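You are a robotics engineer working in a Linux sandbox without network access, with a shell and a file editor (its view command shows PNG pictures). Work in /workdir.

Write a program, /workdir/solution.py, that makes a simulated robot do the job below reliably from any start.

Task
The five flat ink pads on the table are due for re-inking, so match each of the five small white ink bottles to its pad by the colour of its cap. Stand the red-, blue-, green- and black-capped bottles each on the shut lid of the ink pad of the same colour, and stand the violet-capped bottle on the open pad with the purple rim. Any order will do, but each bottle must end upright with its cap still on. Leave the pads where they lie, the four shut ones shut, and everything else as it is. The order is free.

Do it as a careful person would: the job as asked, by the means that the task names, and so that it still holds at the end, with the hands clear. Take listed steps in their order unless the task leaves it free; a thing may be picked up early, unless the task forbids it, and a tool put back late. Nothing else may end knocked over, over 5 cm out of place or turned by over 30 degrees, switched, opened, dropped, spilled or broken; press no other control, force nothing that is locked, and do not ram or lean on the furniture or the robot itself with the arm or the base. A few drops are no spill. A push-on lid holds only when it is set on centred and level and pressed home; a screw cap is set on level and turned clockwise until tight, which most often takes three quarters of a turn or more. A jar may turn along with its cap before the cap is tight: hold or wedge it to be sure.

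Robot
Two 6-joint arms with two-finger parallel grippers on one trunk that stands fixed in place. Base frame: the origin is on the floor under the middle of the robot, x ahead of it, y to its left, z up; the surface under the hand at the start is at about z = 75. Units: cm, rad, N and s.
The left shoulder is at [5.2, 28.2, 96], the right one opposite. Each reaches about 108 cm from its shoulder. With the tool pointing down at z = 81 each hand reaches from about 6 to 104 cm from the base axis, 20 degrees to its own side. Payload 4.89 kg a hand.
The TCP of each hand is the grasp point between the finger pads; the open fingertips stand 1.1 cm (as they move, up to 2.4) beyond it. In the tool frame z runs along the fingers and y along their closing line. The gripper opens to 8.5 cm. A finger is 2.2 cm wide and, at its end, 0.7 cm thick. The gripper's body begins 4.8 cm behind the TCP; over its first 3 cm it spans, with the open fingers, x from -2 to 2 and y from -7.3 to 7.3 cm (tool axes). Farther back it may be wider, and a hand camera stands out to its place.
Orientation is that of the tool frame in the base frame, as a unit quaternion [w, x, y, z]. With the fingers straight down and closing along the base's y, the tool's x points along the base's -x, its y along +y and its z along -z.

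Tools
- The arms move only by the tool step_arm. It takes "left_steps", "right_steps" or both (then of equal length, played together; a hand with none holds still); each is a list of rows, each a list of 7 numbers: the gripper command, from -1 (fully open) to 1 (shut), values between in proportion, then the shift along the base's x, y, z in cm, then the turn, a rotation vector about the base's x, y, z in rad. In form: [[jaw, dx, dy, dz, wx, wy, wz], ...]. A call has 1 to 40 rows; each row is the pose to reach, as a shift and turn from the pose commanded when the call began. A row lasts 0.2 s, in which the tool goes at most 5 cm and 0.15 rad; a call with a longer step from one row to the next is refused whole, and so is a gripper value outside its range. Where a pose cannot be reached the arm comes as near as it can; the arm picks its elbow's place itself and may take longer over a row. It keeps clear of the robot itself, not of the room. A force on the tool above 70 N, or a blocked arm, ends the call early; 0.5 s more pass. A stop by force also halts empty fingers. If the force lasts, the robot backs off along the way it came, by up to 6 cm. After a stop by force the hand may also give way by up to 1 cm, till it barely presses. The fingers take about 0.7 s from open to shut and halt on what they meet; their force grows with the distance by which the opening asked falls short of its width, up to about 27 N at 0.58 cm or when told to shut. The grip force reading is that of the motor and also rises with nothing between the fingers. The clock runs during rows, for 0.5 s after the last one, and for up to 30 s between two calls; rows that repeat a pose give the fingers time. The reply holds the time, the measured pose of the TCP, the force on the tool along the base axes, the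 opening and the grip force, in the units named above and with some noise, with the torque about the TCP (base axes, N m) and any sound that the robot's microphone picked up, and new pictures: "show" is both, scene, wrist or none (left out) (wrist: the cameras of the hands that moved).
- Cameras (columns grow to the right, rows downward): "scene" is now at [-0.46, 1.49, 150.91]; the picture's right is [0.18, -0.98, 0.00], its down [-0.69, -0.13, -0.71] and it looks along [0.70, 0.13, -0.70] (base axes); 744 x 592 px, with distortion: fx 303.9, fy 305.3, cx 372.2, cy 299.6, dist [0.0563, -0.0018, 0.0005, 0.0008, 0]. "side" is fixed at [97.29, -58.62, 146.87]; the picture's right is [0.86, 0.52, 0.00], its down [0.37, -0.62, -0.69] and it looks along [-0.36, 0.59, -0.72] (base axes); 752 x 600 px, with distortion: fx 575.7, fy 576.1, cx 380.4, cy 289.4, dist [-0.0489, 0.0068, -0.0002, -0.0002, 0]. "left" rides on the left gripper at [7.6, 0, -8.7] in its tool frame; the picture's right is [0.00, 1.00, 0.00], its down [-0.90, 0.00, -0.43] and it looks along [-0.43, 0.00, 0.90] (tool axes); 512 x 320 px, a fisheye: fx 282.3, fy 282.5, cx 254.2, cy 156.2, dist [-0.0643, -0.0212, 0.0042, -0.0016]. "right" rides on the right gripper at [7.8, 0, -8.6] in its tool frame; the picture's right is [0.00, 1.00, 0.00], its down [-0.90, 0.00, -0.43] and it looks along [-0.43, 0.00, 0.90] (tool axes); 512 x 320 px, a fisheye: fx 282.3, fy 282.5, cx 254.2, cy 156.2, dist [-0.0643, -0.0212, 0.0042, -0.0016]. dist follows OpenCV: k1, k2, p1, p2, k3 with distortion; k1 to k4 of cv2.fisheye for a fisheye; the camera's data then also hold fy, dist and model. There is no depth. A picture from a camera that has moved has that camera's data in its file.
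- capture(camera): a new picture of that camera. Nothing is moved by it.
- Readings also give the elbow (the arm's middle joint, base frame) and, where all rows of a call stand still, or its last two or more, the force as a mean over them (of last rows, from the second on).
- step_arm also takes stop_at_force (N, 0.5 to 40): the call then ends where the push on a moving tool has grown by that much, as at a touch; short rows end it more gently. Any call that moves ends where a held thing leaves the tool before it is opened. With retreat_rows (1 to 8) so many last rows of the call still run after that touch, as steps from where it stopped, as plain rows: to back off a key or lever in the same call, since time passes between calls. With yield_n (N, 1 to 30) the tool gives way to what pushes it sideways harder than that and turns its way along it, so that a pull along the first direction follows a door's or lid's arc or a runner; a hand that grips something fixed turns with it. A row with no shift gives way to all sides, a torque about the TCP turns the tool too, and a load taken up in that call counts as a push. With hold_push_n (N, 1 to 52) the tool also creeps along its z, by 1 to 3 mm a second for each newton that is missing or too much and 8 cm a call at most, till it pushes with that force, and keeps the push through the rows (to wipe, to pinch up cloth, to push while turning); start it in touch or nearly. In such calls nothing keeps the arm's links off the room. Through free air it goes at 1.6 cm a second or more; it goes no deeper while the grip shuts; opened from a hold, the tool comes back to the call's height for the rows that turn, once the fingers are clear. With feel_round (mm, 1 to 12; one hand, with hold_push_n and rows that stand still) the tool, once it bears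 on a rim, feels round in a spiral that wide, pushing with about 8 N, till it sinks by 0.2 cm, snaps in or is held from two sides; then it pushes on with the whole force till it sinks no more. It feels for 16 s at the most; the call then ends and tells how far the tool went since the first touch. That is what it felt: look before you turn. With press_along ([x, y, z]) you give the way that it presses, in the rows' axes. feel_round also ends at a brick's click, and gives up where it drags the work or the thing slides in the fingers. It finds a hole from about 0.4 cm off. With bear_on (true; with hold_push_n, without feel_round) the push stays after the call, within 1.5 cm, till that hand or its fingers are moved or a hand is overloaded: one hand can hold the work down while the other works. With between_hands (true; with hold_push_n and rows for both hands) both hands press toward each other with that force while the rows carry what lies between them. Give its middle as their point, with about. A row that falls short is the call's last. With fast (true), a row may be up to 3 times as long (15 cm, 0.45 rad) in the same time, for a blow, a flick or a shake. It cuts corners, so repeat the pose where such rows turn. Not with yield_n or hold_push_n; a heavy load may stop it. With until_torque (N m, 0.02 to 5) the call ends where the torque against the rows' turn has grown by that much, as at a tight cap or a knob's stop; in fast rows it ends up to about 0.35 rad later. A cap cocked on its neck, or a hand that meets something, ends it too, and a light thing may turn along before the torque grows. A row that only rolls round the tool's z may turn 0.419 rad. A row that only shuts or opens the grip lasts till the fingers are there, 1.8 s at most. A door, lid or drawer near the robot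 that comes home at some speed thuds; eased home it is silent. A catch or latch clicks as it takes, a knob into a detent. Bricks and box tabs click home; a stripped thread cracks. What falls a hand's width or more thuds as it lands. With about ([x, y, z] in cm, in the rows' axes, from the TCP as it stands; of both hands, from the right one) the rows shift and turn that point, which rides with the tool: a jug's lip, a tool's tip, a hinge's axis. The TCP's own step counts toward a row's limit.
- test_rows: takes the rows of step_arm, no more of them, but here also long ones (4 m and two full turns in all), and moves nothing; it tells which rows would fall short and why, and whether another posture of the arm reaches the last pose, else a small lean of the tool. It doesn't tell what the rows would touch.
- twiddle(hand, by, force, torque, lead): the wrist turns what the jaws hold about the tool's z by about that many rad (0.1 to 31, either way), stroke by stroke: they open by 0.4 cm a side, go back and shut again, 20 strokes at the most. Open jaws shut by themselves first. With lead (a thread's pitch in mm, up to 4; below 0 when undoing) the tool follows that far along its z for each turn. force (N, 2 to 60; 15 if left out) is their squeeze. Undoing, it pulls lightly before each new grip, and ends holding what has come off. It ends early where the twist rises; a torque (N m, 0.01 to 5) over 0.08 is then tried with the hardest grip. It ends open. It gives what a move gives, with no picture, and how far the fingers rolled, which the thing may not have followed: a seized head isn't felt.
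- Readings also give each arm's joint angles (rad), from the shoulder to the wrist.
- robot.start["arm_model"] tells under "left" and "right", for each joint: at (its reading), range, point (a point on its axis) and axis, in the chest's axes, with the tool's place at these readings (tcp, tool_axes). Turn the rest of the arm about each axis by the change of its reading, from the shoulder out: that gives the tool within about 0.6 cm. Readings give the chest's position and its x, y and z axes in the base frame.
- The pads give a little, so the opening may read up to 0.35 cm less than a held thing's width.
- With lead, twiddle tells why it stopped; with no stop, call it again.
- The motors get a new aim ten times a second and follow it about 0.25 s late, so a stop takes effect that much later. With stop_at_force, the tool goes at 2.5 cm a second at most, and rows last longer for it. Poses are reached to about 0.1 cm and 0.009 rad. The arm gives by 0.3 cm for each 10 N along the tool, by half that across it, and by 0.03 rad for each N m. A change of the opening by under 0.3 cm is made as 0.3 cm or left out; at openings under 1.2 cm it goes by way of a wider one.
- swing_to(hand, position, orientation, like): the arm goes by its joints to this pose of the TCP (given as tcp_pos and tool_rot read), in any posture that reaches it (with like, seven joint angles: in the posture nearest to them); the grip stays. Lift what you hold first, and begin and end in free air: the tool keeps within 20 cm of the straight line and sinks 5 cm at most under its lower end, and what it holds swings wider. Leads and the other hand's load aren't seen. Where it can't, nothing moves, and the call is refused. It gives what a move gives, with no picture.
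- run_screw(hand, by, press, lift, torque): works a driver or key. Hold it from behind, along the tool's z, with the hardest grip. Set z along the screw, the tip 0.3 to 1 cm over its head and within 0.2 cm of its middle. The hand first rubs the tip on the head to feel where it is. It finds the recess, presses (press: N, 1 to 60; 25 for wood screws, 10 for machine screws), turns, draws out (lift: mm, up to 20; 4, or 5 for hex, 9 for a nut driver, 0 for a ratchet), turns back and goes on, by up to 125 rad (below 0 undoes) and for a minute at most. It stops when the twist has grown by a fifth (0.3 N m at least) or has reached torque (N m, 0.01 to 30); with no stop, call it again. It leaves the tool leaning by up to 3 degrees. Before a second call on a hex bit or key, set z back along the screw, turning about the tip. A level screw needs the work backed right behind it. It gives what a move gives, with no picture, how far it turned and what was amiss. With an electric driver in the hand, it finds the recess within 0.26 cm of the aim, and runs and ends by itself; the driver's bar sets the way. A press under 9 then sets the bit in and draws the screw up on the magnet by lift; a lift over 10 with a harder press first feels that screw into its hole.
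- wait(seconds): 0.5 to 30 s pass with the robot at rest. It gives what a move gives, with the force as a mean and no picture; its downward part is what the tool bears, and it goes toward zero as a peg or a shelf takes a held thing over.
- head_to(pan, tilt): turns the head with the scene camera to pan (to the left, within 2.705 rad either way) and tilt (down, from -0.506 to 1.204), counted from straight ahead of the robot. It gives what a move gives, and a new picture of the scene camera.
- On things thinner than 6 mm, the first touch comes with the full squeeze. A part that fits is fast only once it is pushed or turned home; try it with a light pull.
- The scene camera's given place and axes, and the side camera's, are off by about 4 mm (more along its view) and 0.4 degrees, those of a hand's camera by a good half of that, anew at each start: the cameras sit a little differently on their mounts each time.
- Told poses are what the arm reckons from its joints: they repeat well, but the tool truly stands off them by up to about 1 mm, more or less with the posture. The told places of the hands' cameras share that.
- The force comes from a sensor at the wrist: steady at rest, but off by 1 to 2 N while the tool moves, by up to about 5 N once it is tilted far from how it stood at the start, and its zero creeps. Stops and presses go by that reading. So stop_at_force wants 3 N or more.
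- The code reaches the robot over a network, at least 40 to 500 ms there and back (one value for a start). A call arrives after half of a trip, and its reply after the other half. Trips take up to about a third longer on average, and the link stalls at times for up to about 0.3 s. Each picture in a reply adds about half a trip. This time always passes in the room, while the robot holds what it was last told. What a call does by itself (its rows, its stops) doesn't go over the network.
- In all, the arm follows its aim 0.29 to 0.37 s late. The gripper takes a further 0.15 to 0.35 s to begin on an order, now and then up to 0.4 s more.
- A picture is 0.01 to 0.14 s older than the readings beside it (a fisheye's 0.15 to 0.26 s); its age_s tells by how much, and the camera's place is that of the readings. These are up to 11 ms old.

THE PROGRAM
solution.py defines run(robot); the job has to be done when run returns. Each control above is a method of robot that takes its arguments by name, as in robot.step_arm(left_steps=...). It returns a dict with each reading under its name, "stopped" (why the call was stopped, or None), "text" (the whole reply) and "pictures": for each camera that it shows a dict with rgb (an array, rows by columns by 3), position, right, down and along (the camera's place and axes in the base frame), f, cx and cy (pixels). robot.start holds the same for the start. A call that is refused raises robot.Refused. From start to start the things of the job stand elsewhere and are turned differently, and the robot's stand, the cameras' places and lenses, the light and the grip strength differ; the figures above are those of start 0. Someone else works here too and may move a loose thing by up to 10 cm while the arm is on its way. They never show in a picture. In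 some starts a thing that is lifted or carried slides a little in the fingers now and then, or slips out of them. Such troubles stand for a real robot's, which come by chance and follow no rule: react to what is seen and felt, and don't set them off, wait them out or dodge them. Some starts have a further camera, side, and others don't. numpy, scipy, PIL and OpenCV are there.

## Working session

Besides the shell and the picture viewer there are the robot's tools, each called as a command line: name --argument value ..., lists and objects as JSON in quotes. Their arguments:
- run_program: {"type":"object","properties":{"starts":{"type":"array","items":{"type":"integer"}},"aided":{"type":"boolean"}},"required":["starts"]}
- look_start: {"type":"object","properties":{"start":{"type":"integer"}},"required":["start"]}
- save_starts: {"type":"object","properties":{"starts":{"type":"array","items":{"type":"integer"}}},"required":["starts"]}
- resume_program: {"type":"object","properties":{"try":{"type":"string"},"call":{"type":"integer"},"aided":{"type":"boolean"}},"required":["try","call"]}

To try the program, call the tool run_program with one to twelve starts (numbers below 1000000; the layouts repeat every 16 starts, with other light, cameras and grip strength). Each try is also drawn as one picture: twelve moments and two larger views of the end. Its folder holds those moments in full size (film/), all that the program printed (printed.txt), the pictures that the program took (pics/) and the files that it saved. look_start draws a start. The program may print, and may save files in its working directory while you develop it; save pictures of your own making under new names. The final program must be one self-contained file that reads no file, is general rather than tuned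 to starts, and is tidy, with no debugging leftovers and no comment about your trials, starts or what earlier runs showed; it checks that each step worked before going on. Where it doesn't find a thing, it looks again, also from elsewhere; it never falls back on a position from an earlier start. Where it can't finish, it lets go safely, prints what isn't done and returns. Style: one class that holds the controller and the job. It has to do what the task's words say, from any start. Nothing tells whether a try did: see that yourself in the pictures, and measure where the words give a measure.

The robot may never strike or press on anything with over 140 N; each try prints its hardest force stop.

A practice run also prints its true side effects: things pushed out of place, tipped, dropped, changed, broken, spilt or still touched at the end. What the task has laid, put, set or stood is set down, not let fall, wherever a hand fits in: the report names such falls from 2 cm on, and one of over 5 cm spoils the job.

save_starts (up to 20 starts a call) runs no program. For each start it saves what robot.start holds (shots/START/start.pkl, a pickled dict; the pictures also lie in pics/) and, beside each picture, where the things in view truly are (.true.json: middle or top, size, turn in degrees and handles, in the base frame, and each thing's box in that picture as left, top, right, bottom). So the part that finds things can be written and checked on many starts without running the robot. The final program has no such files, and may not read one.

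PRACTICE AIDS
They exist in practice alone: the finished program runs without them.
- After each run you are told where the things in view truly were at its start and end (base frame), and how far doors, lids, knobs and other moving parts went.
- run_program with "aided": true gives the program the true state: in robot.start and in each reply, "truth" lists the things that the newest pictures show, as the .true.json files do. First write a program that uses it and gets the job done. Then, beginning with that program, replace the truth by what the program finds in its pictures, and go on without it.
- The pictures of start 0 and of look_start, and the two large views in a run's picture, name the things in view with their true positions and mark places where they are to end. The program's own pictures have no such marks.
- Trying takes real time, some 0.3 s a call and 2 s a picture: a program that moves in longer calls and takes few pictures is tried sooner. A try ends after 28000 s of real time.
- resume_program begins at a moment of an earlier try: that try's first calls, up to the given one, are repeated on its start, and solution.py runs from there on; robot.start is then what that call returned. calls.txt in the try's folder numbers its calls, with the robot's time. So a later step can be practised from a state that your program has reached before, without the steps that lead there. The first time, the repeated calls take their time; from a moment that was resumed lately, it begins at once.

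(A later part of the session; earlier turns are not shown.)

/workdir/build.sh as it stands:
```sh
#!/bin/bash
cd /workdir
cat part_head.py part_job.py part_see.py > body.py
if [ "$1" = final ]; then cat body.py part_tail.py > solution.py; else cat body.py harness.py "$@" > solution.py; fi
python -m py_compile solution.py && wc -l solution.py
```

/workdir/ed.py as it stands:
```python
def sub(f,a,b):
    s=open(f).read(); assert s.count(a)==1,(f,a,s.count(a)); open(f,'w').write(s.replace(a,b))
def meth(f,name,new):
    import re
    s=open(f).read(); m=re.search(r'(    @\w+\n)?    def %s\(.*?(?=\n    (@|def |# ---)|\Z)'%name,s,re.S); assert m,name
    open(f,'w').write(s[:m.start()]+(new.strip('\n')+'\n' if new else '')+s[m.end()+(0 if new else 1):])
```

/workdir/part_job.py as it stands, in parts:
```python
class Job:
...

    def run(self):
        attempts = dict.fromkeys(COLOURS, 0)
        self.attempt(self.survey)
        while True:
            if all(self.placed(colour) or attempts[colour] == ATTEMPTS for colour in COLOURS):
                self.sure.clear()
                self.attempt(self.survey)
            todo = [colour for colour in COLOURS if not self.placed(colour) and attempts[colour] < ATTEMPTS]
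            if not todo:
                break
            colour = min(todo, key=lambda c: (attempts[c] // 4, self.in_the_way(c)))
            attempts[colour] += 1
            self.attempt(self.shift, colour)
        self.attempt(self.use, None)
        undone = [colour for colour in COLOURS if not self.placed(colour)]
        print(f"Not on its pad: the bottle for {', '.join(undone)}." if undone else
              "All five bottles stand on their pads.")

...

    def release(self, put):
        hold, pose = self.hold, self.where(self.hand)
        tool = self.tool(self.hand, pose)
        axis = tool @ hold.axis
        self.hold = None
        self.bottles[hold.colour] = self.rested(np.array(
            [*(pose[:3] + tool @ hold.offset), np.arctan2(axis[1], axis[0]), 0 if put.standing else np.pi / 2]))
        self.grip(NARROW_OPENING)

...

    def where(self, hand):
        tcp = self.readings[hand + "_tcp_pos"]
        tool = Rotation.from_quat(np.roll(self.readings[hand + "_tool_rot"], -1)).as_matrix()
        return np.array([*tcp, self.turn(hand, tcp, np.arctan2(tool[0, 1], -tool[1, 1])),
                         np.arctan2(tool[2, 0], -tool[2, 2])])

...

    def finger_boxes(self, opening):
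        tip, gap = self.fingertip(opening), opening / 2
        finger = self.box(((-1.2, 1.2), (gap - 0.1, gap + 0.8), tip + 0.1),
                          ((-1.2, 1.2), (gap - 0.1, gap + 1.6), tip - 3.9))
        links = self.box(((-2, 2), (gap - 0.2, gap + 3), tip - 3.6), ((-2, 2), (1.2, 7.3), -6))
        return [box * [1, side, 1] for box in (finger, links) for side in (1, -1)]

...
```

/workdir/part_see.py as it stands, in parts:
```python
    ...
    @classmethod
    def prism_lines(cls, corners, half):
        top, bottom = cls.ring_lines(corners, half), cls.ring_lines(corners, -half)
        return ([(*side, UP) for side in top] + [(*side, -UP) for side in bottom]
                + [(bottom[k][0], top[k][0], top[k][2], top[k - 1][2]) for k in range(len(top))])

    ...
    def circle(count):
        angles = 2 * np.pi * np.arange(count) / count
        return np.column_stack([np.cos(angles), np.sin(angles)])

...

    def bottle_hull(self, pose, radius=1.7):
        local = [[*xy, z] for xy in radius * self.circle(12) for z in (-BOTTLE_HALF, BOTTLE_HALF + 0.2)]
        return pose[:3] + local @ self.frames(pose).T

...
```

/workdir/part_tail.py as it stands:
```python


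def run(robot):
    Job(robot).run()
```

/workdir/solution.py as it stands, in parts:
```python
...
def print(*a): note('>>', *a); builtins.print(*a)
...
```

run_program --starts '[61,62,63,64,65,66]' --aided true

```text
start 61: the program ran to its end; ended at 352 s after 124 calls; force stops 0; side effects: none; picture: runs/014_start61/film.png
truly, at the start (base frame, cm): roll-on pad ink middle [55.0, -10.0, 79.2], turned -90.0 degrees; hinged ink pad middle [66.3, 31.5, 75.6], turned 71.0 degrees; roll-on pad ink middle [55.0, -22.0, 79.2], turned -90.0 degrees; hinged ink pad middle [65.3, 9.8, 75.6], turned -3.0 degrees; roll-on pad ink middle [55.0, 26.0, 79.2], turned -90.0 degrees; hinged ink pad middle [66.9, -10.7, 75.6], turned -139.0 degrees; roll-on pad ink middle [55.0, 14.0, 79.2], turned -90.0 degrees; hinged ink pad middle [63.5, -27.7, 75.6], turned 71.0 degrees; roll-on pad ink middle [55.0, 2.0, 79.2], turned -90.0 degrees; stamp pad middle [86.4, -13.2, 75.7], turned 111.0 degrees; ink bottle cap middle [55.0, 26.0, 82.5], turned -90.0 degrees; ink bottle cap middle [55.0, -22.0, 82.5], turned -90.0 degrees; ink bottle cap middle [55.0, -10.0, 82.5], turned -90.0 degrees; ink bottle cap middle [55.0, 14.0, 82.5], turned -90.0 degrees; red ink pad lid middle [66.4, 31.5, 76.4], turned to -0.0 degrees (shut 0.0, open 125.0); black ink pad lid middle [63.6, -27.7, 76.4], turned to -0.0 degrees (shut 0.0, open 125.0)
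truly, at the end (base frame, cm): roll-on pad ink middle [65.5, 31.5, 80.9], turned -52.0 degrees; hinged ink pad middle [66.3, 31.5, 75.6], turned 71.0 degrees; roll-on pad ink middle [64.8, 9.5, 80.9], turned 101.0 degrees; hinged ink pad middle [65.3, 9.8, 75.6], turned -3.0 degrees; roll-on pad ink middle [66.8, -10.6, 80.9], turned -125.0 degrees; hinged ink pad middle [67.4, -11.3, 75.6], turned -140.0 degrees; roll-on pad ink middle [63.8, -27.7, 80.9], turned 66.0 degrees; hinged ink pad middle [63.9, -27.3, 75.6], turned 72.0 degrees; roll-on pad ink middle [85.9, -12.7, 80.4], turned -140.0 degrees; stamp pad middle [86.4, -13.2, 75.7], turned 111.0 degrees; ink bottle cap middle [65.5, 31.5, 84.1], turned -52.0 degrees; ink bottle cap middle [63.8, -27.7, 84.1], turned 66.0 degrees
truly, parts that move: red ink pad lid turns from 0 (shut) to 125 (open) degrees: -0 at the start, -0 to -0 on the way, -0 at the end; black ink pad lid turns from 0 (shut) to 125 (open) degrees: -0 at the start, -0 to -0 on the way, -0 at the end; blue ink pad lid turns from 0 (shut) to 125 (open) degrees: -0 at the start, -0 to -0 on the way, -0 at the end; green ink pad lid turns from 0 (shut) to 125 (open) degrees: -0 at the start, -0 to -0 on the way, -0 at the end; phrase stamp wheel turns from 0 (shut) to 270 (open) degrees: 0 at the start, 0 to 0 on the way, 0 at the end
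Setback: the blue bottle was dropped
Setback: the fingers didn't get round the blue bottle
Setback: the black bottle was dropped
Setback: the green bottle was dropped
All five bottles stand on their pads.

start 62: the program ran to its end; ended at 455 s after 150 calls; force stops 0; side effects: none; picture: runs/014_start62/film.png
truly, at the start (base frame, cm): roll-on pad ink middle [65.0, -10.0, 79.2], turned -90.0 degrees; hinged ink pad middle [72.2, 23.7, 75.6], turned -89.0 degrees; roll-on pad ink middle [65.0, -22.0, 79.2], turned -90.0 degrees; hinged ink pad middle [75.6, 8.0, 75.6], turned 125.0 degrees; roll-on pad ink middle [65.0, 26.0, 79.2], turned -90.0 degrees; hinged ink pad middle [81.7, -9.8, 75.6], turned 153.0 degrees; roll-on pad ink middle [65.0, 14.0, 79.2], turned -90.0 degrees; hinged ink pad middle [76.7, -35.7, 75.6], turned 45.0 degrees; roll-on pad ink middle [65.0, 2.0, 79.2], turned -90.0 degrees; stamp pad middle [99.6, -19.6, 75.7], turned -78.0 degrees; ink bottle cap middle [65.0, 26.0, 82.5], turned -90.0 degrees; ink bottle cap middle [65.0, 14.0, 82.5], turned -90.0 degrees; red ink pad lid middle [72.1, 23.7, 76.4], turned to -0.0 degrees (shut 0.0, open 125.0); ink bottle cap middle [65.0, -22.0, 82.5], turned -90.0 degrees; blue ink pad lid middle [75.7, 8.0, 76.4], turned to -0.0 degrees (shut 0.0, open 125.0); ink bottle cap middle [65.0, 2.0, 82.5], turned -90.0 degrees
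truly, at the end (base frame, cm): roll-on pad ink middle [72.4, 23.5, 80.9], turned -161.0 degrees; hinged ink pad middle [72.2, 23.7, 75.6], turned -89.0 degrees; roll-on pad ink middle [75.8, 8.4, 80.9], turned -168.0 degrees; hinged ink pad middle [75.3, 8.2, 75.6], turned 123.0 degrees; roll-on pad ink middle [81.7, -9.7, 80.9], turned -18.0 degrees; hinged ink pad middle [81.7, -9.8, 75.6], turned 153.0 degrees; roll-on pad ink middle [77.0, -35.5, 80.9], turned 84.0 degrees; hinged ink pad middle [76.7, -35.7, 75.6], turned 45.0 degrees; roll-on pad ink middle [99.6, -19.3, 80.4], turned -142.0 degrees; stamp pad middle [99.6, -19.6, 75.7], turned -78.0 degrees
truly, parts that move: red ink pad lid turns from 0 (shut) to 125 (open) degrees: -0 at the start, -0 to -0 on the way, -0 at the end; blue ink pad lid turns from 0 (shut) to 125 (open) degrees: -0 at the start, -0 to -0 on the way, -0 at the end; green ink pad lid turns from 0 (shut) to 125 (open) degrees: -0 at the start, -0 to -0 on the way, -0 at the end; black ink pad lid turns from 0 (shut) to 125 (open) degrees: -0 at the start, -0 to -0 on the way, -0 at the end
Setback: the blue bottle was dropped
Setback: the black bottle slipped from the fingers
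Setback: the green bottle was dropped
Setback: the green bottle slipped from the fingers
Setback: the red bottle was dropped
All five bottles stand on their pads.

start 63: the program ran to its end; ended at 499 s after 162 calls; force stops 0; side effects: none; picture: runs/014_start63/film.png
truly, at the start (base frame, cm): roll-on pad ink middle [65.0, -10.0, 79.2], turned -90.0 degrees; hinged ink pad middle [80.7, 34.9, 75.6], turned 153.0 degrees; roll-on pad ink middle [65.0, -22.0, 79.2], turned -90.0 degrees; hinged ink pad middle [80.1, 10.9, 75.6], turned 55.0 degrees; roll-on pad ink middle [65.0, 26.0, 79.2], turned -90.0 degrees; hinged ink pad middle [74.0, -9.4, 75.6], turned 154.0 degrees; roll-on pad ink middle [65.0, 14.0, 79.2], turned -90.0 degrees; hinged ink pad middle [80.6, -23.7, 75.6], turned -34.0 degrees; roll-on pad ink middle [65.0, 2.0, 79.2], turned -90.0 degrees; stamp pad middle [98.2, -13.1, 75.7], turned 16.0 degrees; ink bottle cap middle [65.0, 26.0, 82.5], turned -90.0 degrees; ink bottle cap middle [65.0, -22.0, 82.5], turned -90.0 degrees; ink bottle cap middle [65.0, -10.0, 82.5], turned -90.0 degrees; ink bottle cap middle [65.0, 14.0, 82.5], turned -90.0 degrees; red ink pad lid middle [80.7, 35.0, 76.4], turned to -0.0 degrees (shut 0.0, open 125.0); ink bottle cap middle [65.0, 2.0, 82.5], turned -90.0 degrees
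truly, at the end (base frame, cm): roll-on pad ink middle [80.7, 35.0, 80.9], turned 21.0 degrees; hinged ink pad middle [80.7, 34.9, 75.6], turned 153.0 degrees; roll-on pad ink middle [80.2, 10.6, 80.9], turned -73.0 degrees; hinged ink pad middle [80.2, 10.9, 75.6], turned 56.0 degrees; roll-on pad ink middle [73.9, -9.5, 80.9], turned -157.0 degrees; hinged ink pad middle [74.0, -9.4, 75.6], turned 154.0 degrees; roll-on pad ink middle [80.5, -23.6, 80.9], turned 82.0 degrees; hinged ink pad middle [80.6, -23.7, 75.6], turned -34.0 degrees; roll-on pad ink middle [98.5, -12.8, 80.4], turned -138.0 degrees; stamp pad middle [98.2, -13.1, 75.7], turned 16.0 degrees
truly, parts that move: red ink pad lid turns from 0 (shut) to 125 (open) degrees: -0 at the start, -0 to -0 on the way, -0 at the end; blue ink pad lid turns from 0 (shut) to 125 (open) degrees: -0 at the start, -0 to -0 on the way, -0 at the end; green ink pad lid turns from 0 (shut) to 125 (open) degrees: -0 at the start, -0 to -0 on the way, -0 at the end; black ink pad lid turns from 0 (shut) to 125 (open) degrees: -0 at the start, -0 to -0 on the way, -0 at the end
Setback: the black bottle was dropped
Setback: the black pad isn't to be seen
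Setback: the green bottle was dropped
Setback: the green bottle slipped from the fingers
Setback: the green bottle slipped from the fingers
Setback: the red bottle was dropped
Setback: the red bottle slipped from the fingers
All five bottles stand on their pads.

start 64: the program ran to its end; ended at 520 s after 195 calls; force stops 0; side effects: none; picture: runs/014_start64/film.png
truly, at the start (base frame, cm): roll-on pad ink middle [65.0, -10.0, 79.2], turned -90.0 degrees; hinged ink pad middle [83.7, 31.6, 75.6], turned 63.0 degrees; roll-on pad ink middle [65.0, -22.0, 79.2], turned -90.0 degrees; hinged ink pad middle [75.1, 7.6, 75.6], turned 27.0 degrees; roll-on pad ink middle [65.0, 26.0, 79.2], turned -90.0 degrees; hinged ink pad middle [79.9, -7.0, 75.6], turned 128.0 degrees; roll-on pad ink middle [65.0, 14.0, 79.2], turned -90.0 degrees; hinged ink pad middle [74.8, -29.9, 75.6], turned 108.0 degrees; roll-on pad ink middle [65.0, 2.0, 79.2], turned -90.0 degrees; stamp pad middle [90.6, -20.2, 75.7], turned -86.0 degrees; ink bottle cap middle [65.0, 26.0, 82.5], turned -90.0 degrees; black ink pad lid middle [74.9, -29.9, 76.4], turned to -0.0 degrees (shut 0.0, open 125.0); ink bottle cap middle [65.0, -22.0, 82.5], turned -90.0 degrees; ink bottle cap middle [65.0, 14.0, 82.5], turned -90.0 degrees; red ink pad lid middle [83.8, 31.6, 76.4], turned to -0.0 degrees (shut 0.0, open 125.0); rocker blotter middle [88.0, -56.5, 77.8], turned -84.0 degrees
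truly, at the end (base frame, cm): roll-on pad ink middle [83.7, 32.2, 80.9], turned -89.0 degrees; hinged ink pad middle [83.7, 31.6, 75.6], turned 63.0 degrees; roll-on pad ink middle [75.0, 7.7, 80.9], turned -73.0 degrees; hinged ink pad middle [75.1, 7.6, 75.6], turned 27.0 degrees; roll-on pad ink middle [80.4, -7.4, 80.9], turned -108.0 degrees; hinged ink pad middle [79.9, -7.0, 75.6], turned 128.0 degrees; roll-on pad ink middle [74.9, -29.7, 80.9], turned 64.0 degrees; hinged ink pad middle [74.8, -29.9, 75.6], turned 108.0 degrees; roll-on pad ink middle [90.3, -20.1, 80.4], turned 143.0 degrees; stamp pad middle [90.6, -20.2, 75.7], turned -86.0 degrees
truly, parts that move: black ink pad lid turns from 0 (shut) to 125 (open) degrees: -0 at the start, -0 to -0 on the way, -0 at the end; red ink pad lid turns from 0 (shut) to 125 (open) degrees: -0 at the start, -0 to -0 on the way, -0 at the end; blue ink pad lid turns from 0 (shut) to 125 (open) degrees: -0 at the start, -0 to -0 on the way, -0 at the end; green ink pad lid turns from 0 (shut) to 125 (open) degrees: -0 at the start, -0 to -0 on the way, -0 at the end
Setback: the violet bottle was dropped
Setback: the fingers didn't get round the violet bottle
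Setback: the fingers didn't get round the violet bottle
Setback: the black bottle was dropped
Setback: the left arm fell short
Setback: the left arm fell short
Setback: the red bottle was dropped
All five bottles stand on their pads.

start 65: the program ran to its end; ended at 545 s after 178 calls; force stops 0; side effects: none; picture: runs/014_start65/film.png
truly, at the start (base frame, cm): roll-on pad ink middle [65.0, -15.0, 79.2], turned -90.0 degrees; hinged ink pad middle [78.2, 23.0, 75.6], turned -66.0 degrees; roll-on pad ink middle [65.0, -27.0, 79.2], turned -90.0 degrees; hinged ink pad middle [80.4, 4.2, 75.6], turned 159.0 degrees; roll-on pad ink middle [65.0, 21.0, 79.2], turned -90.0 degrees; hinged ink pad middle [74.6, -16.5, 75.6], turned -15.0 degrees; roll-on pad ink middle [65.0, 9.0, 79.2], turned -90.0 degrees; hinged ink pad middle [67.5, -37.4, 75.6], turned -62.0 degrees; roll-on pad ink middle [65.0, -3.0, 79.2], turned -90.0 degrees; stamp pad middle [92.3, -21.6, 75.7], turned -66.0 degrees; ink bottle cap middle [65.0, 21.0, 82.5], turned -90.0 degrees; ink bottle cap middle [65.0, -27.0, 82.5], turned -90.0 degrees; red ink pad lid middle [78.1, 23.0, 76.4], turned to -0.0 degrees (shut 0.0, open 125.0); ink bottle cap middle [65.0, 9.0, 82.5], turned -90.0 degrees; ink bottle cap middle [65.0, -15.0, 82.5], turned -90.0 degrees; black ink pad lid middle [67.4, -37.4, 76.4], turned to -0.0 degrees (shut 0.0, open 125.0)
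truly, at the end (base frame, cm): roll-on pad ink middle [78.3, 22.7, 80.9], turned -93.0 degrees; hinged ink pad middle [78.2, 23.0, 75.6], turned -66.0 degrees; roll-on pad ink middle [80.7, 3.8, 80.9], turned -173.0 degrees; hinged ink pad middle [80.4, 4.2, 75.6], turned 159.0 degrees; roll-on pad ink middle [74.5, -16.0, 80.9], turned -64.0 degrees; hinged ink pad middle [74.6, -16.5, 75.6], turned -15.0 degrees; roll-on pad ink middle [67.3, -37.0, 80.9], turned -75.0 degrees; hinged ink pad middle [67.5, -37.4, 75.6], turned -62.0 degrees; roll-on pad ink middle [92.8, -21.1, 80.4], turned -104.0 degrees; stamp pad middle [92.5, -21.5, 75.7], turned -66.0 degrees; ink bottle cap middle [67.3, -37.0, 84.1], turned -75.0 degrees
truly, parts that move: red ink pad lid turns from 0 (shut) to 125 (open) degrees: -0 at the start, -0 to -0 on the way, -0 at the end; black ink pad lid turns from 0 (shut) to 125 (open) degrees: -0 at the start, -0 to -0 on the way, -0 at the end; blue ink pad lid turns from 0 (shut) to 125 (open) degrees: -0 at the start, -0 to -0 on the way, -0 at the end; green ink pad lid turns from 0 (shut) to 125 (open) degrees: -0 at the start, -0 to -0 on the way, -0 at the end
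Setback: the violet bottle was dropped
Setback: the violet bottle doesn't keep still
Setback: the violet bottle doesn't keep still
Setback: the blue bottle was dropped
Setback: the black bottle slipped from the fingers
Setback: the red bottle was dropped
All five bottles stand on their pads.

start 66: the program ran to its end; ended at 994 s after 303 calls; force stops 0; side effects: green inker on the floor; green inker/cap on the floor; green inker was dropped, not set down; picture: runs/014_start66/film.png
truly, at the start (base frame, cm): roll-on pad ink middle [60.0, -10.0, 79.2], turned -90.0 degrees; hinged ink pad middle [76.9, 22.8, 75.6], turned -114.0 degrees; roll-on pad ink middle [60.0, -22.0, 79.2], turned -90.0 degrees; hinged ink pad middle [74.7, 11.4, 75.6], turned -2.0 degrees; roll-on pad ink middle [60.0, 26.0, 79.2], turned -90.0 degrees; hinged ink pad middle [72.1, -8.4, 75.6], turned 74.0 degrees; roll-on pad ink middle [60.0, 14.0, 79.2], turned -90.0 degrees; hinged ink pad middle [70.0, -30.7, 75.6], turned 71.0 degrees; roll-on pad ink middle [60.0, 2.0, 79.2], turned -90.0 degrees; stamp pad middle [84.3, -13.9, 75.7], turned -157.0 degrees; ink bottle cap middle [60.0, 26.0, 82.5], turned -90.0 degrees; ink bottle cap middle [60.0, -22.0, 82.5], turned -90.0 degrees; black ink pad lid middle [70.1, -30.7, 76.4], turned to -0.0 degrees (shut 0.0, open 125.0); ink bottle cap middle [60.0, 14.0, 82.5], turned -90.0 degrees; ink bottle cap middle [60.0, -10.0, 82.5], turned -90.0 degrees; red ink pad lid middle [76.8, 22.8, 76.4], turned to -0.0 degrees (shut 0.0, open 125.0)
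truly, at the end (base frame, cm): roll-on pad ink middle [76.7, 22.8, 80.9], turned 10.0 degrees; hinged ink pad middle [76.9, 22.8, 75.6], turned -114.0 degrees; roll-on pad ink middle [75.1, 11.5, 80.9], turned -85.0 degrees; hinged ink pad middle [74.8, 11.4, 75.6], turned -1.0 degrees; roll-on pad ink middle [30.2, 20.0, 1.5], turned -47.0 degrees; hinged ink pad middle [72.1, -8.4, 75.6], turned 74.0 degrees; roll-on pad ink middle [69.9, -30.7, 80.9], turned -126.0 degrees; hinged ink pad middle [70.0, -30.7, 75.6], turned 71.0 degrees; roll-on pad ink middle [84.6, -13.7, 80.4], turned -137.0 degrees; stamp pad middle [84.3, -13.9, 75.7], turned -157.0 degrees
truly, parts that move: black ink pad lid turns from 0 (shut) to 125 (open) degrees: -0 at the start, -0 to -0 on the way, -0 at the end; red ink pad lid turns from 0 (shut) to 125 (open) degrees: -0 at the start, -0 to -0 on the way, -0 at the end; blue ink pad lid turns from 0 (shut) to 125 (open) degrees: -0 at the start, -0 to -0 on the way, -0 at the end; green ink pad lid turns from 0 (shut) to 125 (open) degrees: -0 at the start, -0 to -0 on the way, -0 at the end
Setback: the blue bottle was dropped
Setback: the green bottle was dropped
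Setback: the green bottle slipped from the fingers
Setback: the green bottle isn't to be seen
Setback: the green bottle isn't to be seen
Setback: the red bottle was dropped
Setback: the fingers didn't get round the red bottle
Setback: the green bottle isn't to be seen
Setback: the green bottle isn't to be seen
Setback: the green bottle isn't to be seen
Setback: the green bottle isn't to be seen
Not on its pad: the bottle for green.
```

```bash
cd /workdir && n=$(grep -n "green bottle was dropped" runs/014_start66/out.txt | cut -d: -f1); sed -n "$((n-2)),$((n+26))p" runs/014_start66/out.txt | cut -c1-170; echo ------64; n=$(grep -n "fell short" runs/014_start64/out.txt | head -1 | cut -d: -f1); sed -n "$((n-7)),$((n+16))p" runs/014_start64/out.txt | cut -c1-170
```

```text
  cmd t188.1 right 2 [67.92  5.68 85.01  0.77 -0.05] w 8.48 f 0.0   
>> DROP green [67.91  5.66 85.04  0.77 -0.05]
>> Setback: the green bottle was dropped
  cmd t189.5 right 3 [67.92  5.68 90.    0.77 -0.05] w 8.48 f 0.1   
  cmd t192.0 right 8 [61.85 -6.33 97.99  0.2   0.5 ] w 8.48 f 0.0   
 pic 24 travel 0.5s 10 MOVED bottle green [67.92  5.68 79.4   0.    0.  ]->[50.53 19.07 76.5   1.14  1.57]
  cmd t198.5 right 15 [ 38.01 -55.01 108.02   0.7   -0.  ] w 8.48 f 0.1   
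 plan 0.9s green left [50.9  19.87 77.65  1.52  0.8 ] open 8.5  -> None turn 3.70 lean -0.77 standing cost 0.7 0.7
  cmd t203.2 left 18 [55.19 29.63 82.49  1.52  0.8 ] w 8.53 f 0.1   
 pic 25 travel 0.1s 10 
 plan 0.3s green left [51.06 19.79 77.65  1.54  0.8 ] open 8.5  -> None turn 3.70 lean -0.77 standing cost 0.0 0.7
  cmd t209.9 left 14 [51.05 19.79 77.58  1.54  0.8 ] w 8.53 f 0.0 5  
 pic 26 pick 0.1s 10 
  cmd t212.3 left 2 [51.05 19.79 77.59  1.54  0.79] w 3.0 f 40.0   
  cmd t213.9 left 6 [51.05 19.83 86.    1.54  0.79] w 0.0 f 23.3  d): the held thing left  HEARD
>> Setback: the green bottle slipped from the fingers
  cmd t216.0 left 2 [51.05 19.82 86.03  1.54  0.79] w 5.25 f 0.1   
  cmd t217.3 left 2 [51.03 19.82 89.98  1.54  0.79] w 5.25 f 0.1   
  cmd t222.9 left 21 [47.26 12.3  95.01  0.2   0.12] w 8.53 f 0.0   
  cmd t224.6 left 4 [45.12  7.9  97.99  0.2   0.51] w 8.53 f 0.1   
 pic 27 travel 0.5s 9 
  cmd t227.4 left 7 [44.97 31.76 98.01  0.2   0.5 ] w 8.53 f 0.1   
 pic 28 travel 0.2s 9 
  cmd t229.8 left 6 [ 37.11  19.86 105.97   0.2    0.5 ] w 8.53 f 0.0   
 pic 29 travel 0.1s 9 
  cmd t232.4 left 8 [ 63.97  18.05 109.97   0.21   0.49] w 8.53 f 0.0   
 pic 30 travel 0.4s 9 
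  cmd t236.5 left 13 [ 38.    54.93 108.01   0.7    0.  ] w 8.53 f 0.1   
  cmd t239.9 right 13 [ 64.04 -17.98 110.     0.2    0.5 ] w 8.48 f 0.1   
------64
 pic 30 travel 0.2s 10 
 plan 1.0s black left [81.91 19.19 77.77  0.18  0.6 ] open 5.2  -> None turn 2.20 lean -0.97 standing cost 0.7 5.2
  cmd t236.4 left 14 [81.96 19.13 77.76  0.18  0.6 ] w 5.21 f 0.1 5  
 pic 31 pick 0.1s 10 
  cmd t239.1 left 2 [81.95 19.15 77.76  0.18  0.6 ] w 3.0 f 41.5   
  cmd t241.1 left 6 [81.95 19.15 88.05  0.18  0.6 ] w 3.0 f 42.0   
  cmd t244.0 left 21 [83.65 -3.96 87.98  1.04 -0.07] w 3.0 f 41.4   
>> Setback: the left arm fell short
 plan 0.1s black left [81.91 19.19 77.77  0.18  0.6 ] open 5.2  -> [88. 10.] turn 0.70 lean 0.60 LYING cost 0.7 11.2
  cmd t245.5 left 3 [83.64 -3.92 84.94  1.04 -0.07] w 3.0 f 41.0   
  cmd t247.1 left 4 [85.4   2.28 84.96  0.89  0.22] w 3.0 f 41.4   
  cmd t248.9 left 5 [87.72 10.55 84.94  0.7   0.6 ] w 3.0 f 41.2   
  cmd t255.9 left 35 [87.77 10.5  77.76  0.7   0.6 ] w 3.0 f 42.0 3 nd): the force on the to 
  cmd t257.6 left 2 [87.77 10.5  77.76  0.7   0.6 ] w 5.24 f 0.1   
  cmd t259.8 left 7 [83.13 18.77 84.61  0.7   0.6 ] w 5.24 f 0.1   
 pic 32 deliver 0.1s 10 
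  cmd t261.3 left 3 [83.1  18.75 89.98  0.7   0.6 ] w 5.24 f 0.0   
  UNREACHED left [87.76 10.64 77.77  0.68  0.6 ] [ 73.53 -29.92  81.67   2.2   -0.97] 67.0 80.0
  UNREACHED left [87.76 10.64 77.77  0.68  0.6 ] [ 73.53 -29.92  81.67   2.2   -0.97] 67.0 80.0
 plan 2.0s black left [87.12 11.77 77.77  0.69  0.6 ] open 5.2  -> None turn 2.20 lean -0.97 standing cost 1.2 5.0
  cmd t267.3 left 5 [82.33 19.97 84.57  0.68  0.6 ] w 5.24 f 0.0   
 pic 33 travel 0.1s 10 
  UNREACHED left [87.83 10.64 77.77  0.66  0.6 ] [ 73.53 -29.92  81.67   2.2   -0.97] 66.9 80.0
  UNREACHED left [87.83 10.64 77.77  0.66  0.6 ] [ 73.53 -29.92  81.67   2.2   -0.97] 66.9 80.0
```

```bash
cd /workdir && echo ------65; n=$(grep -n "keep still" runs/014_start65/out.txt | head -1 | cut -d: -f1); sed -n "$((n-20)),$((n+28))p" runs/014_start65/out.txt | grep -v " cmd " | cut -c1-170; echo -----63;  n=$(grep -n "pad isn't" runs/014_start63/out.txt | head -1 | cut -d: -f1); sed -n "$((n-22)),$((n+22))p" runs/014_start63/out.txt | grep -v " cmd " | cut -c1-170
```

```text
------65
 pic 9 travel 0.5s 10 MOVED bottle violet [ 90.54 -22.51  80.7    0.     0.  ]->[ 88.1  -23.48  77.34   0.36   1.37]
 plan 1.0s violet right [ 86.47 -23.96  77.78   0.59  -0.35] open 8.5  -> None turn 0.70 lean 1.02 standing cost 6.2 3.3
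 pic 10 travel 0.2s 10 
 plan 1.0s violet right [ 86.42 -24.32  79.14   0.13  -0.  ] open 8.5 shallow -> [ 79. -32.] turn 3.20 lean -0.20 LYING cost 3.8 10.7
 pic 11 travel 0.2s 10 
 plan 1.0s violet right [ 86.65 -24.17  77.78   0.63  -0.35] open 8.5  -> None turn 0.70 lean 1.02 standing cost 6.2 3.3
 pic 12 travel 0.2s 10 
 plan 1.1s violet right [ 86.41 -24.29  79.14   0.12  -0.  ] open 8.5 shallow -> [ 79. -32.] turn 3.20 lean -0.20 LYING cost 3.8 10.7
 pic 13 travel 0.2s 10 
 plan 1.2s violet right [ 86.52 -24.13  77.78   0.65  -0.35] open 8.5  -> None turn 0.70 lean 1.02 standing cost 6.2 3.3
 pic 14 travel 0.2s 10 
 plan 1.0s violet right [ 86.46 -24.36  79.14   0.15  -0.  ] open 8.5 shallow -> [ 82. -29.] turn 3.20 lean -0.20 LYING cost 3.8 11.0
 pic 15 travel 0.2s 10 
>> Setback: the violet bottle doesn't keep still
 plan 1.1s violet right [ 86.49 -24.44  79.14   3.34   0.  ] open 8.5 shallow -> [ 82. -29.] turn 0.20 lean 0.20 LYING cost 4.3 10.9
 pic 16 travel 0.2s 10 
 plan 1.3s violet right [ 86.12 -24.16  77.78   0.62  -0.35] open 8.5  -> None turn 0.70 lean 1.02 standing cost 6.6 3.3
 pic 17 travel 0.1s 10 
 plan 1.0s violet right [ 86.51 -24.35  79.14   3.29   0.  ] open 8.5 shallow -> [ 82. -29.] turn 0.20 lean 0.20 LYING cost 4.2 10.9
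 pic 18 travel 0.1s 10 
 plan 1.1s violet right [ 86.3  -24.28  77.78   0.59  -0.35] open 8.5  -> None turn 0.70 lean 1.02 standing cost 6.6 3.3
 pic 19 travel 0.2s 10 
 plan 0.9s violet right [ 86.41 -24.32  79.14   3.31   0.  ] open 8.5 shallow -> [ 82. -29.] turn 0.20 lean 0.20 LYING cost 4.2 10.9
 pic 20 travel 0.1s 10 
 plan 1.3s violet right [ 86.12 -24.22  77.78   0.6   -0.35] open 8.5  -> None turn 0.70 lean 1.02 standing cost 6.6 3.3
 pic 21 travel 0.1s 10 
>> Setback: the violet bottle doesn't keep still
 plan 0.9s violet right [ 86.51 -24.38  79.14   3.34   0.  ] open 8.5 shallow -> [ 82. -29.] turn 0.20 lean 0.20 LYING cost 4.2 10.9
-----63
 pic 19 deliver 0.1s 10 
 plan 1.1s black right [66.6   3.64 77.77  3.35 -0.6 ] open 8.5  -> None turn 1.20 lean 0.97 standing cost 0.6 1.4
 pic 20 travel 0.1s 10 
 plan 1.1s black right [66.59  3.56 77.77  3.34 -0.6 ] open 8.5  -> None turn 1.20 lean 0.97 standing cost 0.0 1.4
 pic 21 pick 0.1s 10 
 pic 22 carry 0.7s 8 DOUBT pad black
 pic 23 look_for_pad 0.8s 8 
 pic 24 look_for_pad 0.9s 8 
 pic 25 look_for_pad 0.9s 8 
 pic 26 look_for_pad 1.0s 8 
>> Setback: the black pad isn't to be seen
 plan 0.0s black right [66.59  3.56 77.77  3.34 -0.6 ] open 8.5  -> [ 67. -23.] turn 1.20 lean 0.97 standing cost 0.0 9.2
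 pic 27 deliver 0.1s 10 
 plan 0.0s black right [ 66.56 -23.02  79.4    0.2    0.5 ] open 8.5  -> None turn 0.20 lean 0.50 standing cost 0.1 0.1
 pic 28 travel 0.0s 10 
 plan 0.0s black right [ 66.56 -23.02  79.4    0.2    0.5 ] open 8.5  -> None turn 0.20 lean 0.50 standing cost 0.1 0.1
 pic 29 pick 0.1s 10 
 pic 30 carry 0.1s 9 
 pic 31 carry 0.1s 9 
```

```bash
cd /workdir && cat > part_head.py <<'E'
"""Stand each of five ink bottles on the ink pad that has the colour of its cap.

Things are found in the hand cameras' pictures by fitting their paint and their edges.
A thing's pose is [x, y, z, yaw, tilt] of its middle.  A hand's pose is
[x, y, z, turn, lean]: the fingers always close along a level line, `turn` is the angle
between the camera's side of the hand and the direction away from the arm's base, and
`lean` tips the fingers toward the camera's side.  Units: cm, rad, N.
"""
import heapq
from itertools import islice, product
from types import SimpleNamespace

import cv2
import numpy as np
from scipy.sparse.csgraph import dijkstra
from scipy.spatial.transform import Rotation

COLOURS = ("violet", "blue", "black", "green", "red")
THINGS = tuple(product(("pad", "bottle"), COLOURS))
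ATTEMPTS = 8  # for each bottle
UP = np.array([0.0, 0.0, 1.0])

# The cues that a picture is matched by.  Hues are degrees in the plane of log(R/G) and log(B/G).
WHITE, INK, BORDER, OUTLINE = range(4)
HUES = {"red": 6.0, "violet": 77.0, "blue": 117.0, "green": -152.0}

# The table's height, the area that is searched, and the things' half sizes and paint about their middles.
TABLE = 75.0
AREA = ((40.0, 116.0), (-62.0, 62.0))
BOTTLE_RADIUS, CAP_RADIUS, BOTTLE_HALF = 1.5, 1.38, 4.4
BOTTLE_BANDS = ((-4.4, -3.7, WHITE), (-3.7, -2.5, INK), (-2.5, 1.85, WHITE), (1.85, 4.4, INK))
SHUT_PAD, OPEN_PAD = (5.2, 3.4, 0.85), (4.3, 3.0, 0.65)
LABEL = (-4.45, 4.45, -1.0, 2.75)

# How well a picture must match to confirm a thing where it is expected, and to find it anew.
# A pad's label looks a little like a lying bottle, so that has to match better.
# A thing's blur grows as it is seen from farther, at a flatter angle or more hidden.
CONFIRM = {"pad": 0.70, "bottle": 0.77}
DISCOVER = {"pad": 0.77, "bottle": 0.84}
LYING_HANDICAP = 0.04
MAX_BLUR = 100.0

# The arms' measures, and the ways in which a hand is held.
SIDES = {"right": 1, "left": -1}
ARM_LENGTH, WRIST_ASIDE, WRIST_LINK, WRIST_LENGTH = 81.7, 13.4, 10.0, 24.2
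FULL_OPENING, NARROW_OPENING = 8.5, 5.2
TURN, LEAN = 0.2, 0.5
TURNS = TURN + np.arange(12) * 0.5
LYING_LEANS = (-0.8, -0.45, 0.0, 0.35, 0.6, 0.8)
HOVER = np.array([-4.0, 0.0, -11.0])  # from a grip, in the tool's axes
FREE_HEIGHT, CARRY_HEIGHT = TABLE + 15.0, TABLE + 11.0
E
python - <<'E'
from ed import *
sub('part_job.py','''    def run(self):
        attempts''','''    def run(self):
        """Move bottles till a fresh look at everything shows them placed, or the attempts are used up."""
        attempts''')
sub('part_job.py','''    def release(self, put):
''','''    def release(self, put):
        """Open the fingers, and note where the bottle is to be looked for."""
''')
sub('part_job.py','''    def where(self, hand):
''','''    def where(self, hand):
        """A hand's pose as it was last read."""
''')
sub('part_job.py','''    def finger_boxes(self, opening):
''','''    def finger_boxes(self, opening):
        """Boxes round the two fingers and their links."""
''')
sub('part_see.py','''    def prism_lines(cls, corners, half):
''','''    def prism_lines(cls, corners, half):
        """The edges of an upright prism, each with the normals of its two faces."""
''')
sub('part_see.py','''    def bottle_hull(self, pose, radius=1.7):
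        local = [[*xy, z] for xy in radius * self.circle(12) for z in (-BOTTLE_HALF, BOTTLE_HALF + 0.2)]
''','''    def bottle_hull(self, pose):
        """Points that enclose a bottle with a small margin."""
        ring = (BOTTLE_RADIUS + 0.2) * self.circle(12)
        local = [[*xy, z] for xy in ring for z in (-BOTTLE_HALF, BOTTLE_HALF + 0.2)]
''')
E
grep -n "bottle_hull" part_*.py | grep -v _v1; ./build.sh final; awk 'length>118{print FNR": "length}' solution.py
python - <<'E'
import ast,re
src=open('/workdir/solution.py').read(); t=ast.parse(src)
names=[n.name for n in ast.walk(t) if isinstance(n,ast.FunctionDef)]
print('unused:',[n for n in names if len(re.findall(r'\b'+n+r'\b',src))<2])
consts=[x.id for n in t.body if isinstance(n,ast.Assign) for x in ast.walk(n.targets[0]) if isinstance(x,ast.Name)]
print('unused consts:',[c for c in consts if len(re.findall(r'\b'+c+r'\b',src))<2])
print([type(n).__name__+':'+n.name for n in t.body if hasattr(n,'name')])
print(re.findall(r'.*(?:truth|open\(|pickle|trial|debug|TODO).*',src))
E
md5sum solution.py
```

```text
part_job.py:264:                    hull=(self.bottle_hull(held) - pose[:3]) @ tool))
part_see.py:144:    def bottle_hull(self, pose):
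part_see.py:191:                self.blot(view, hidden, self.bottle_hull(pose))
976 solution.py
unused: ['__init__']
unused consts: []
['ClassDef:Job', 'FunctionDef:run']
[]
081d1a0282e51ceb84aefc86b1620001  solution.py
```

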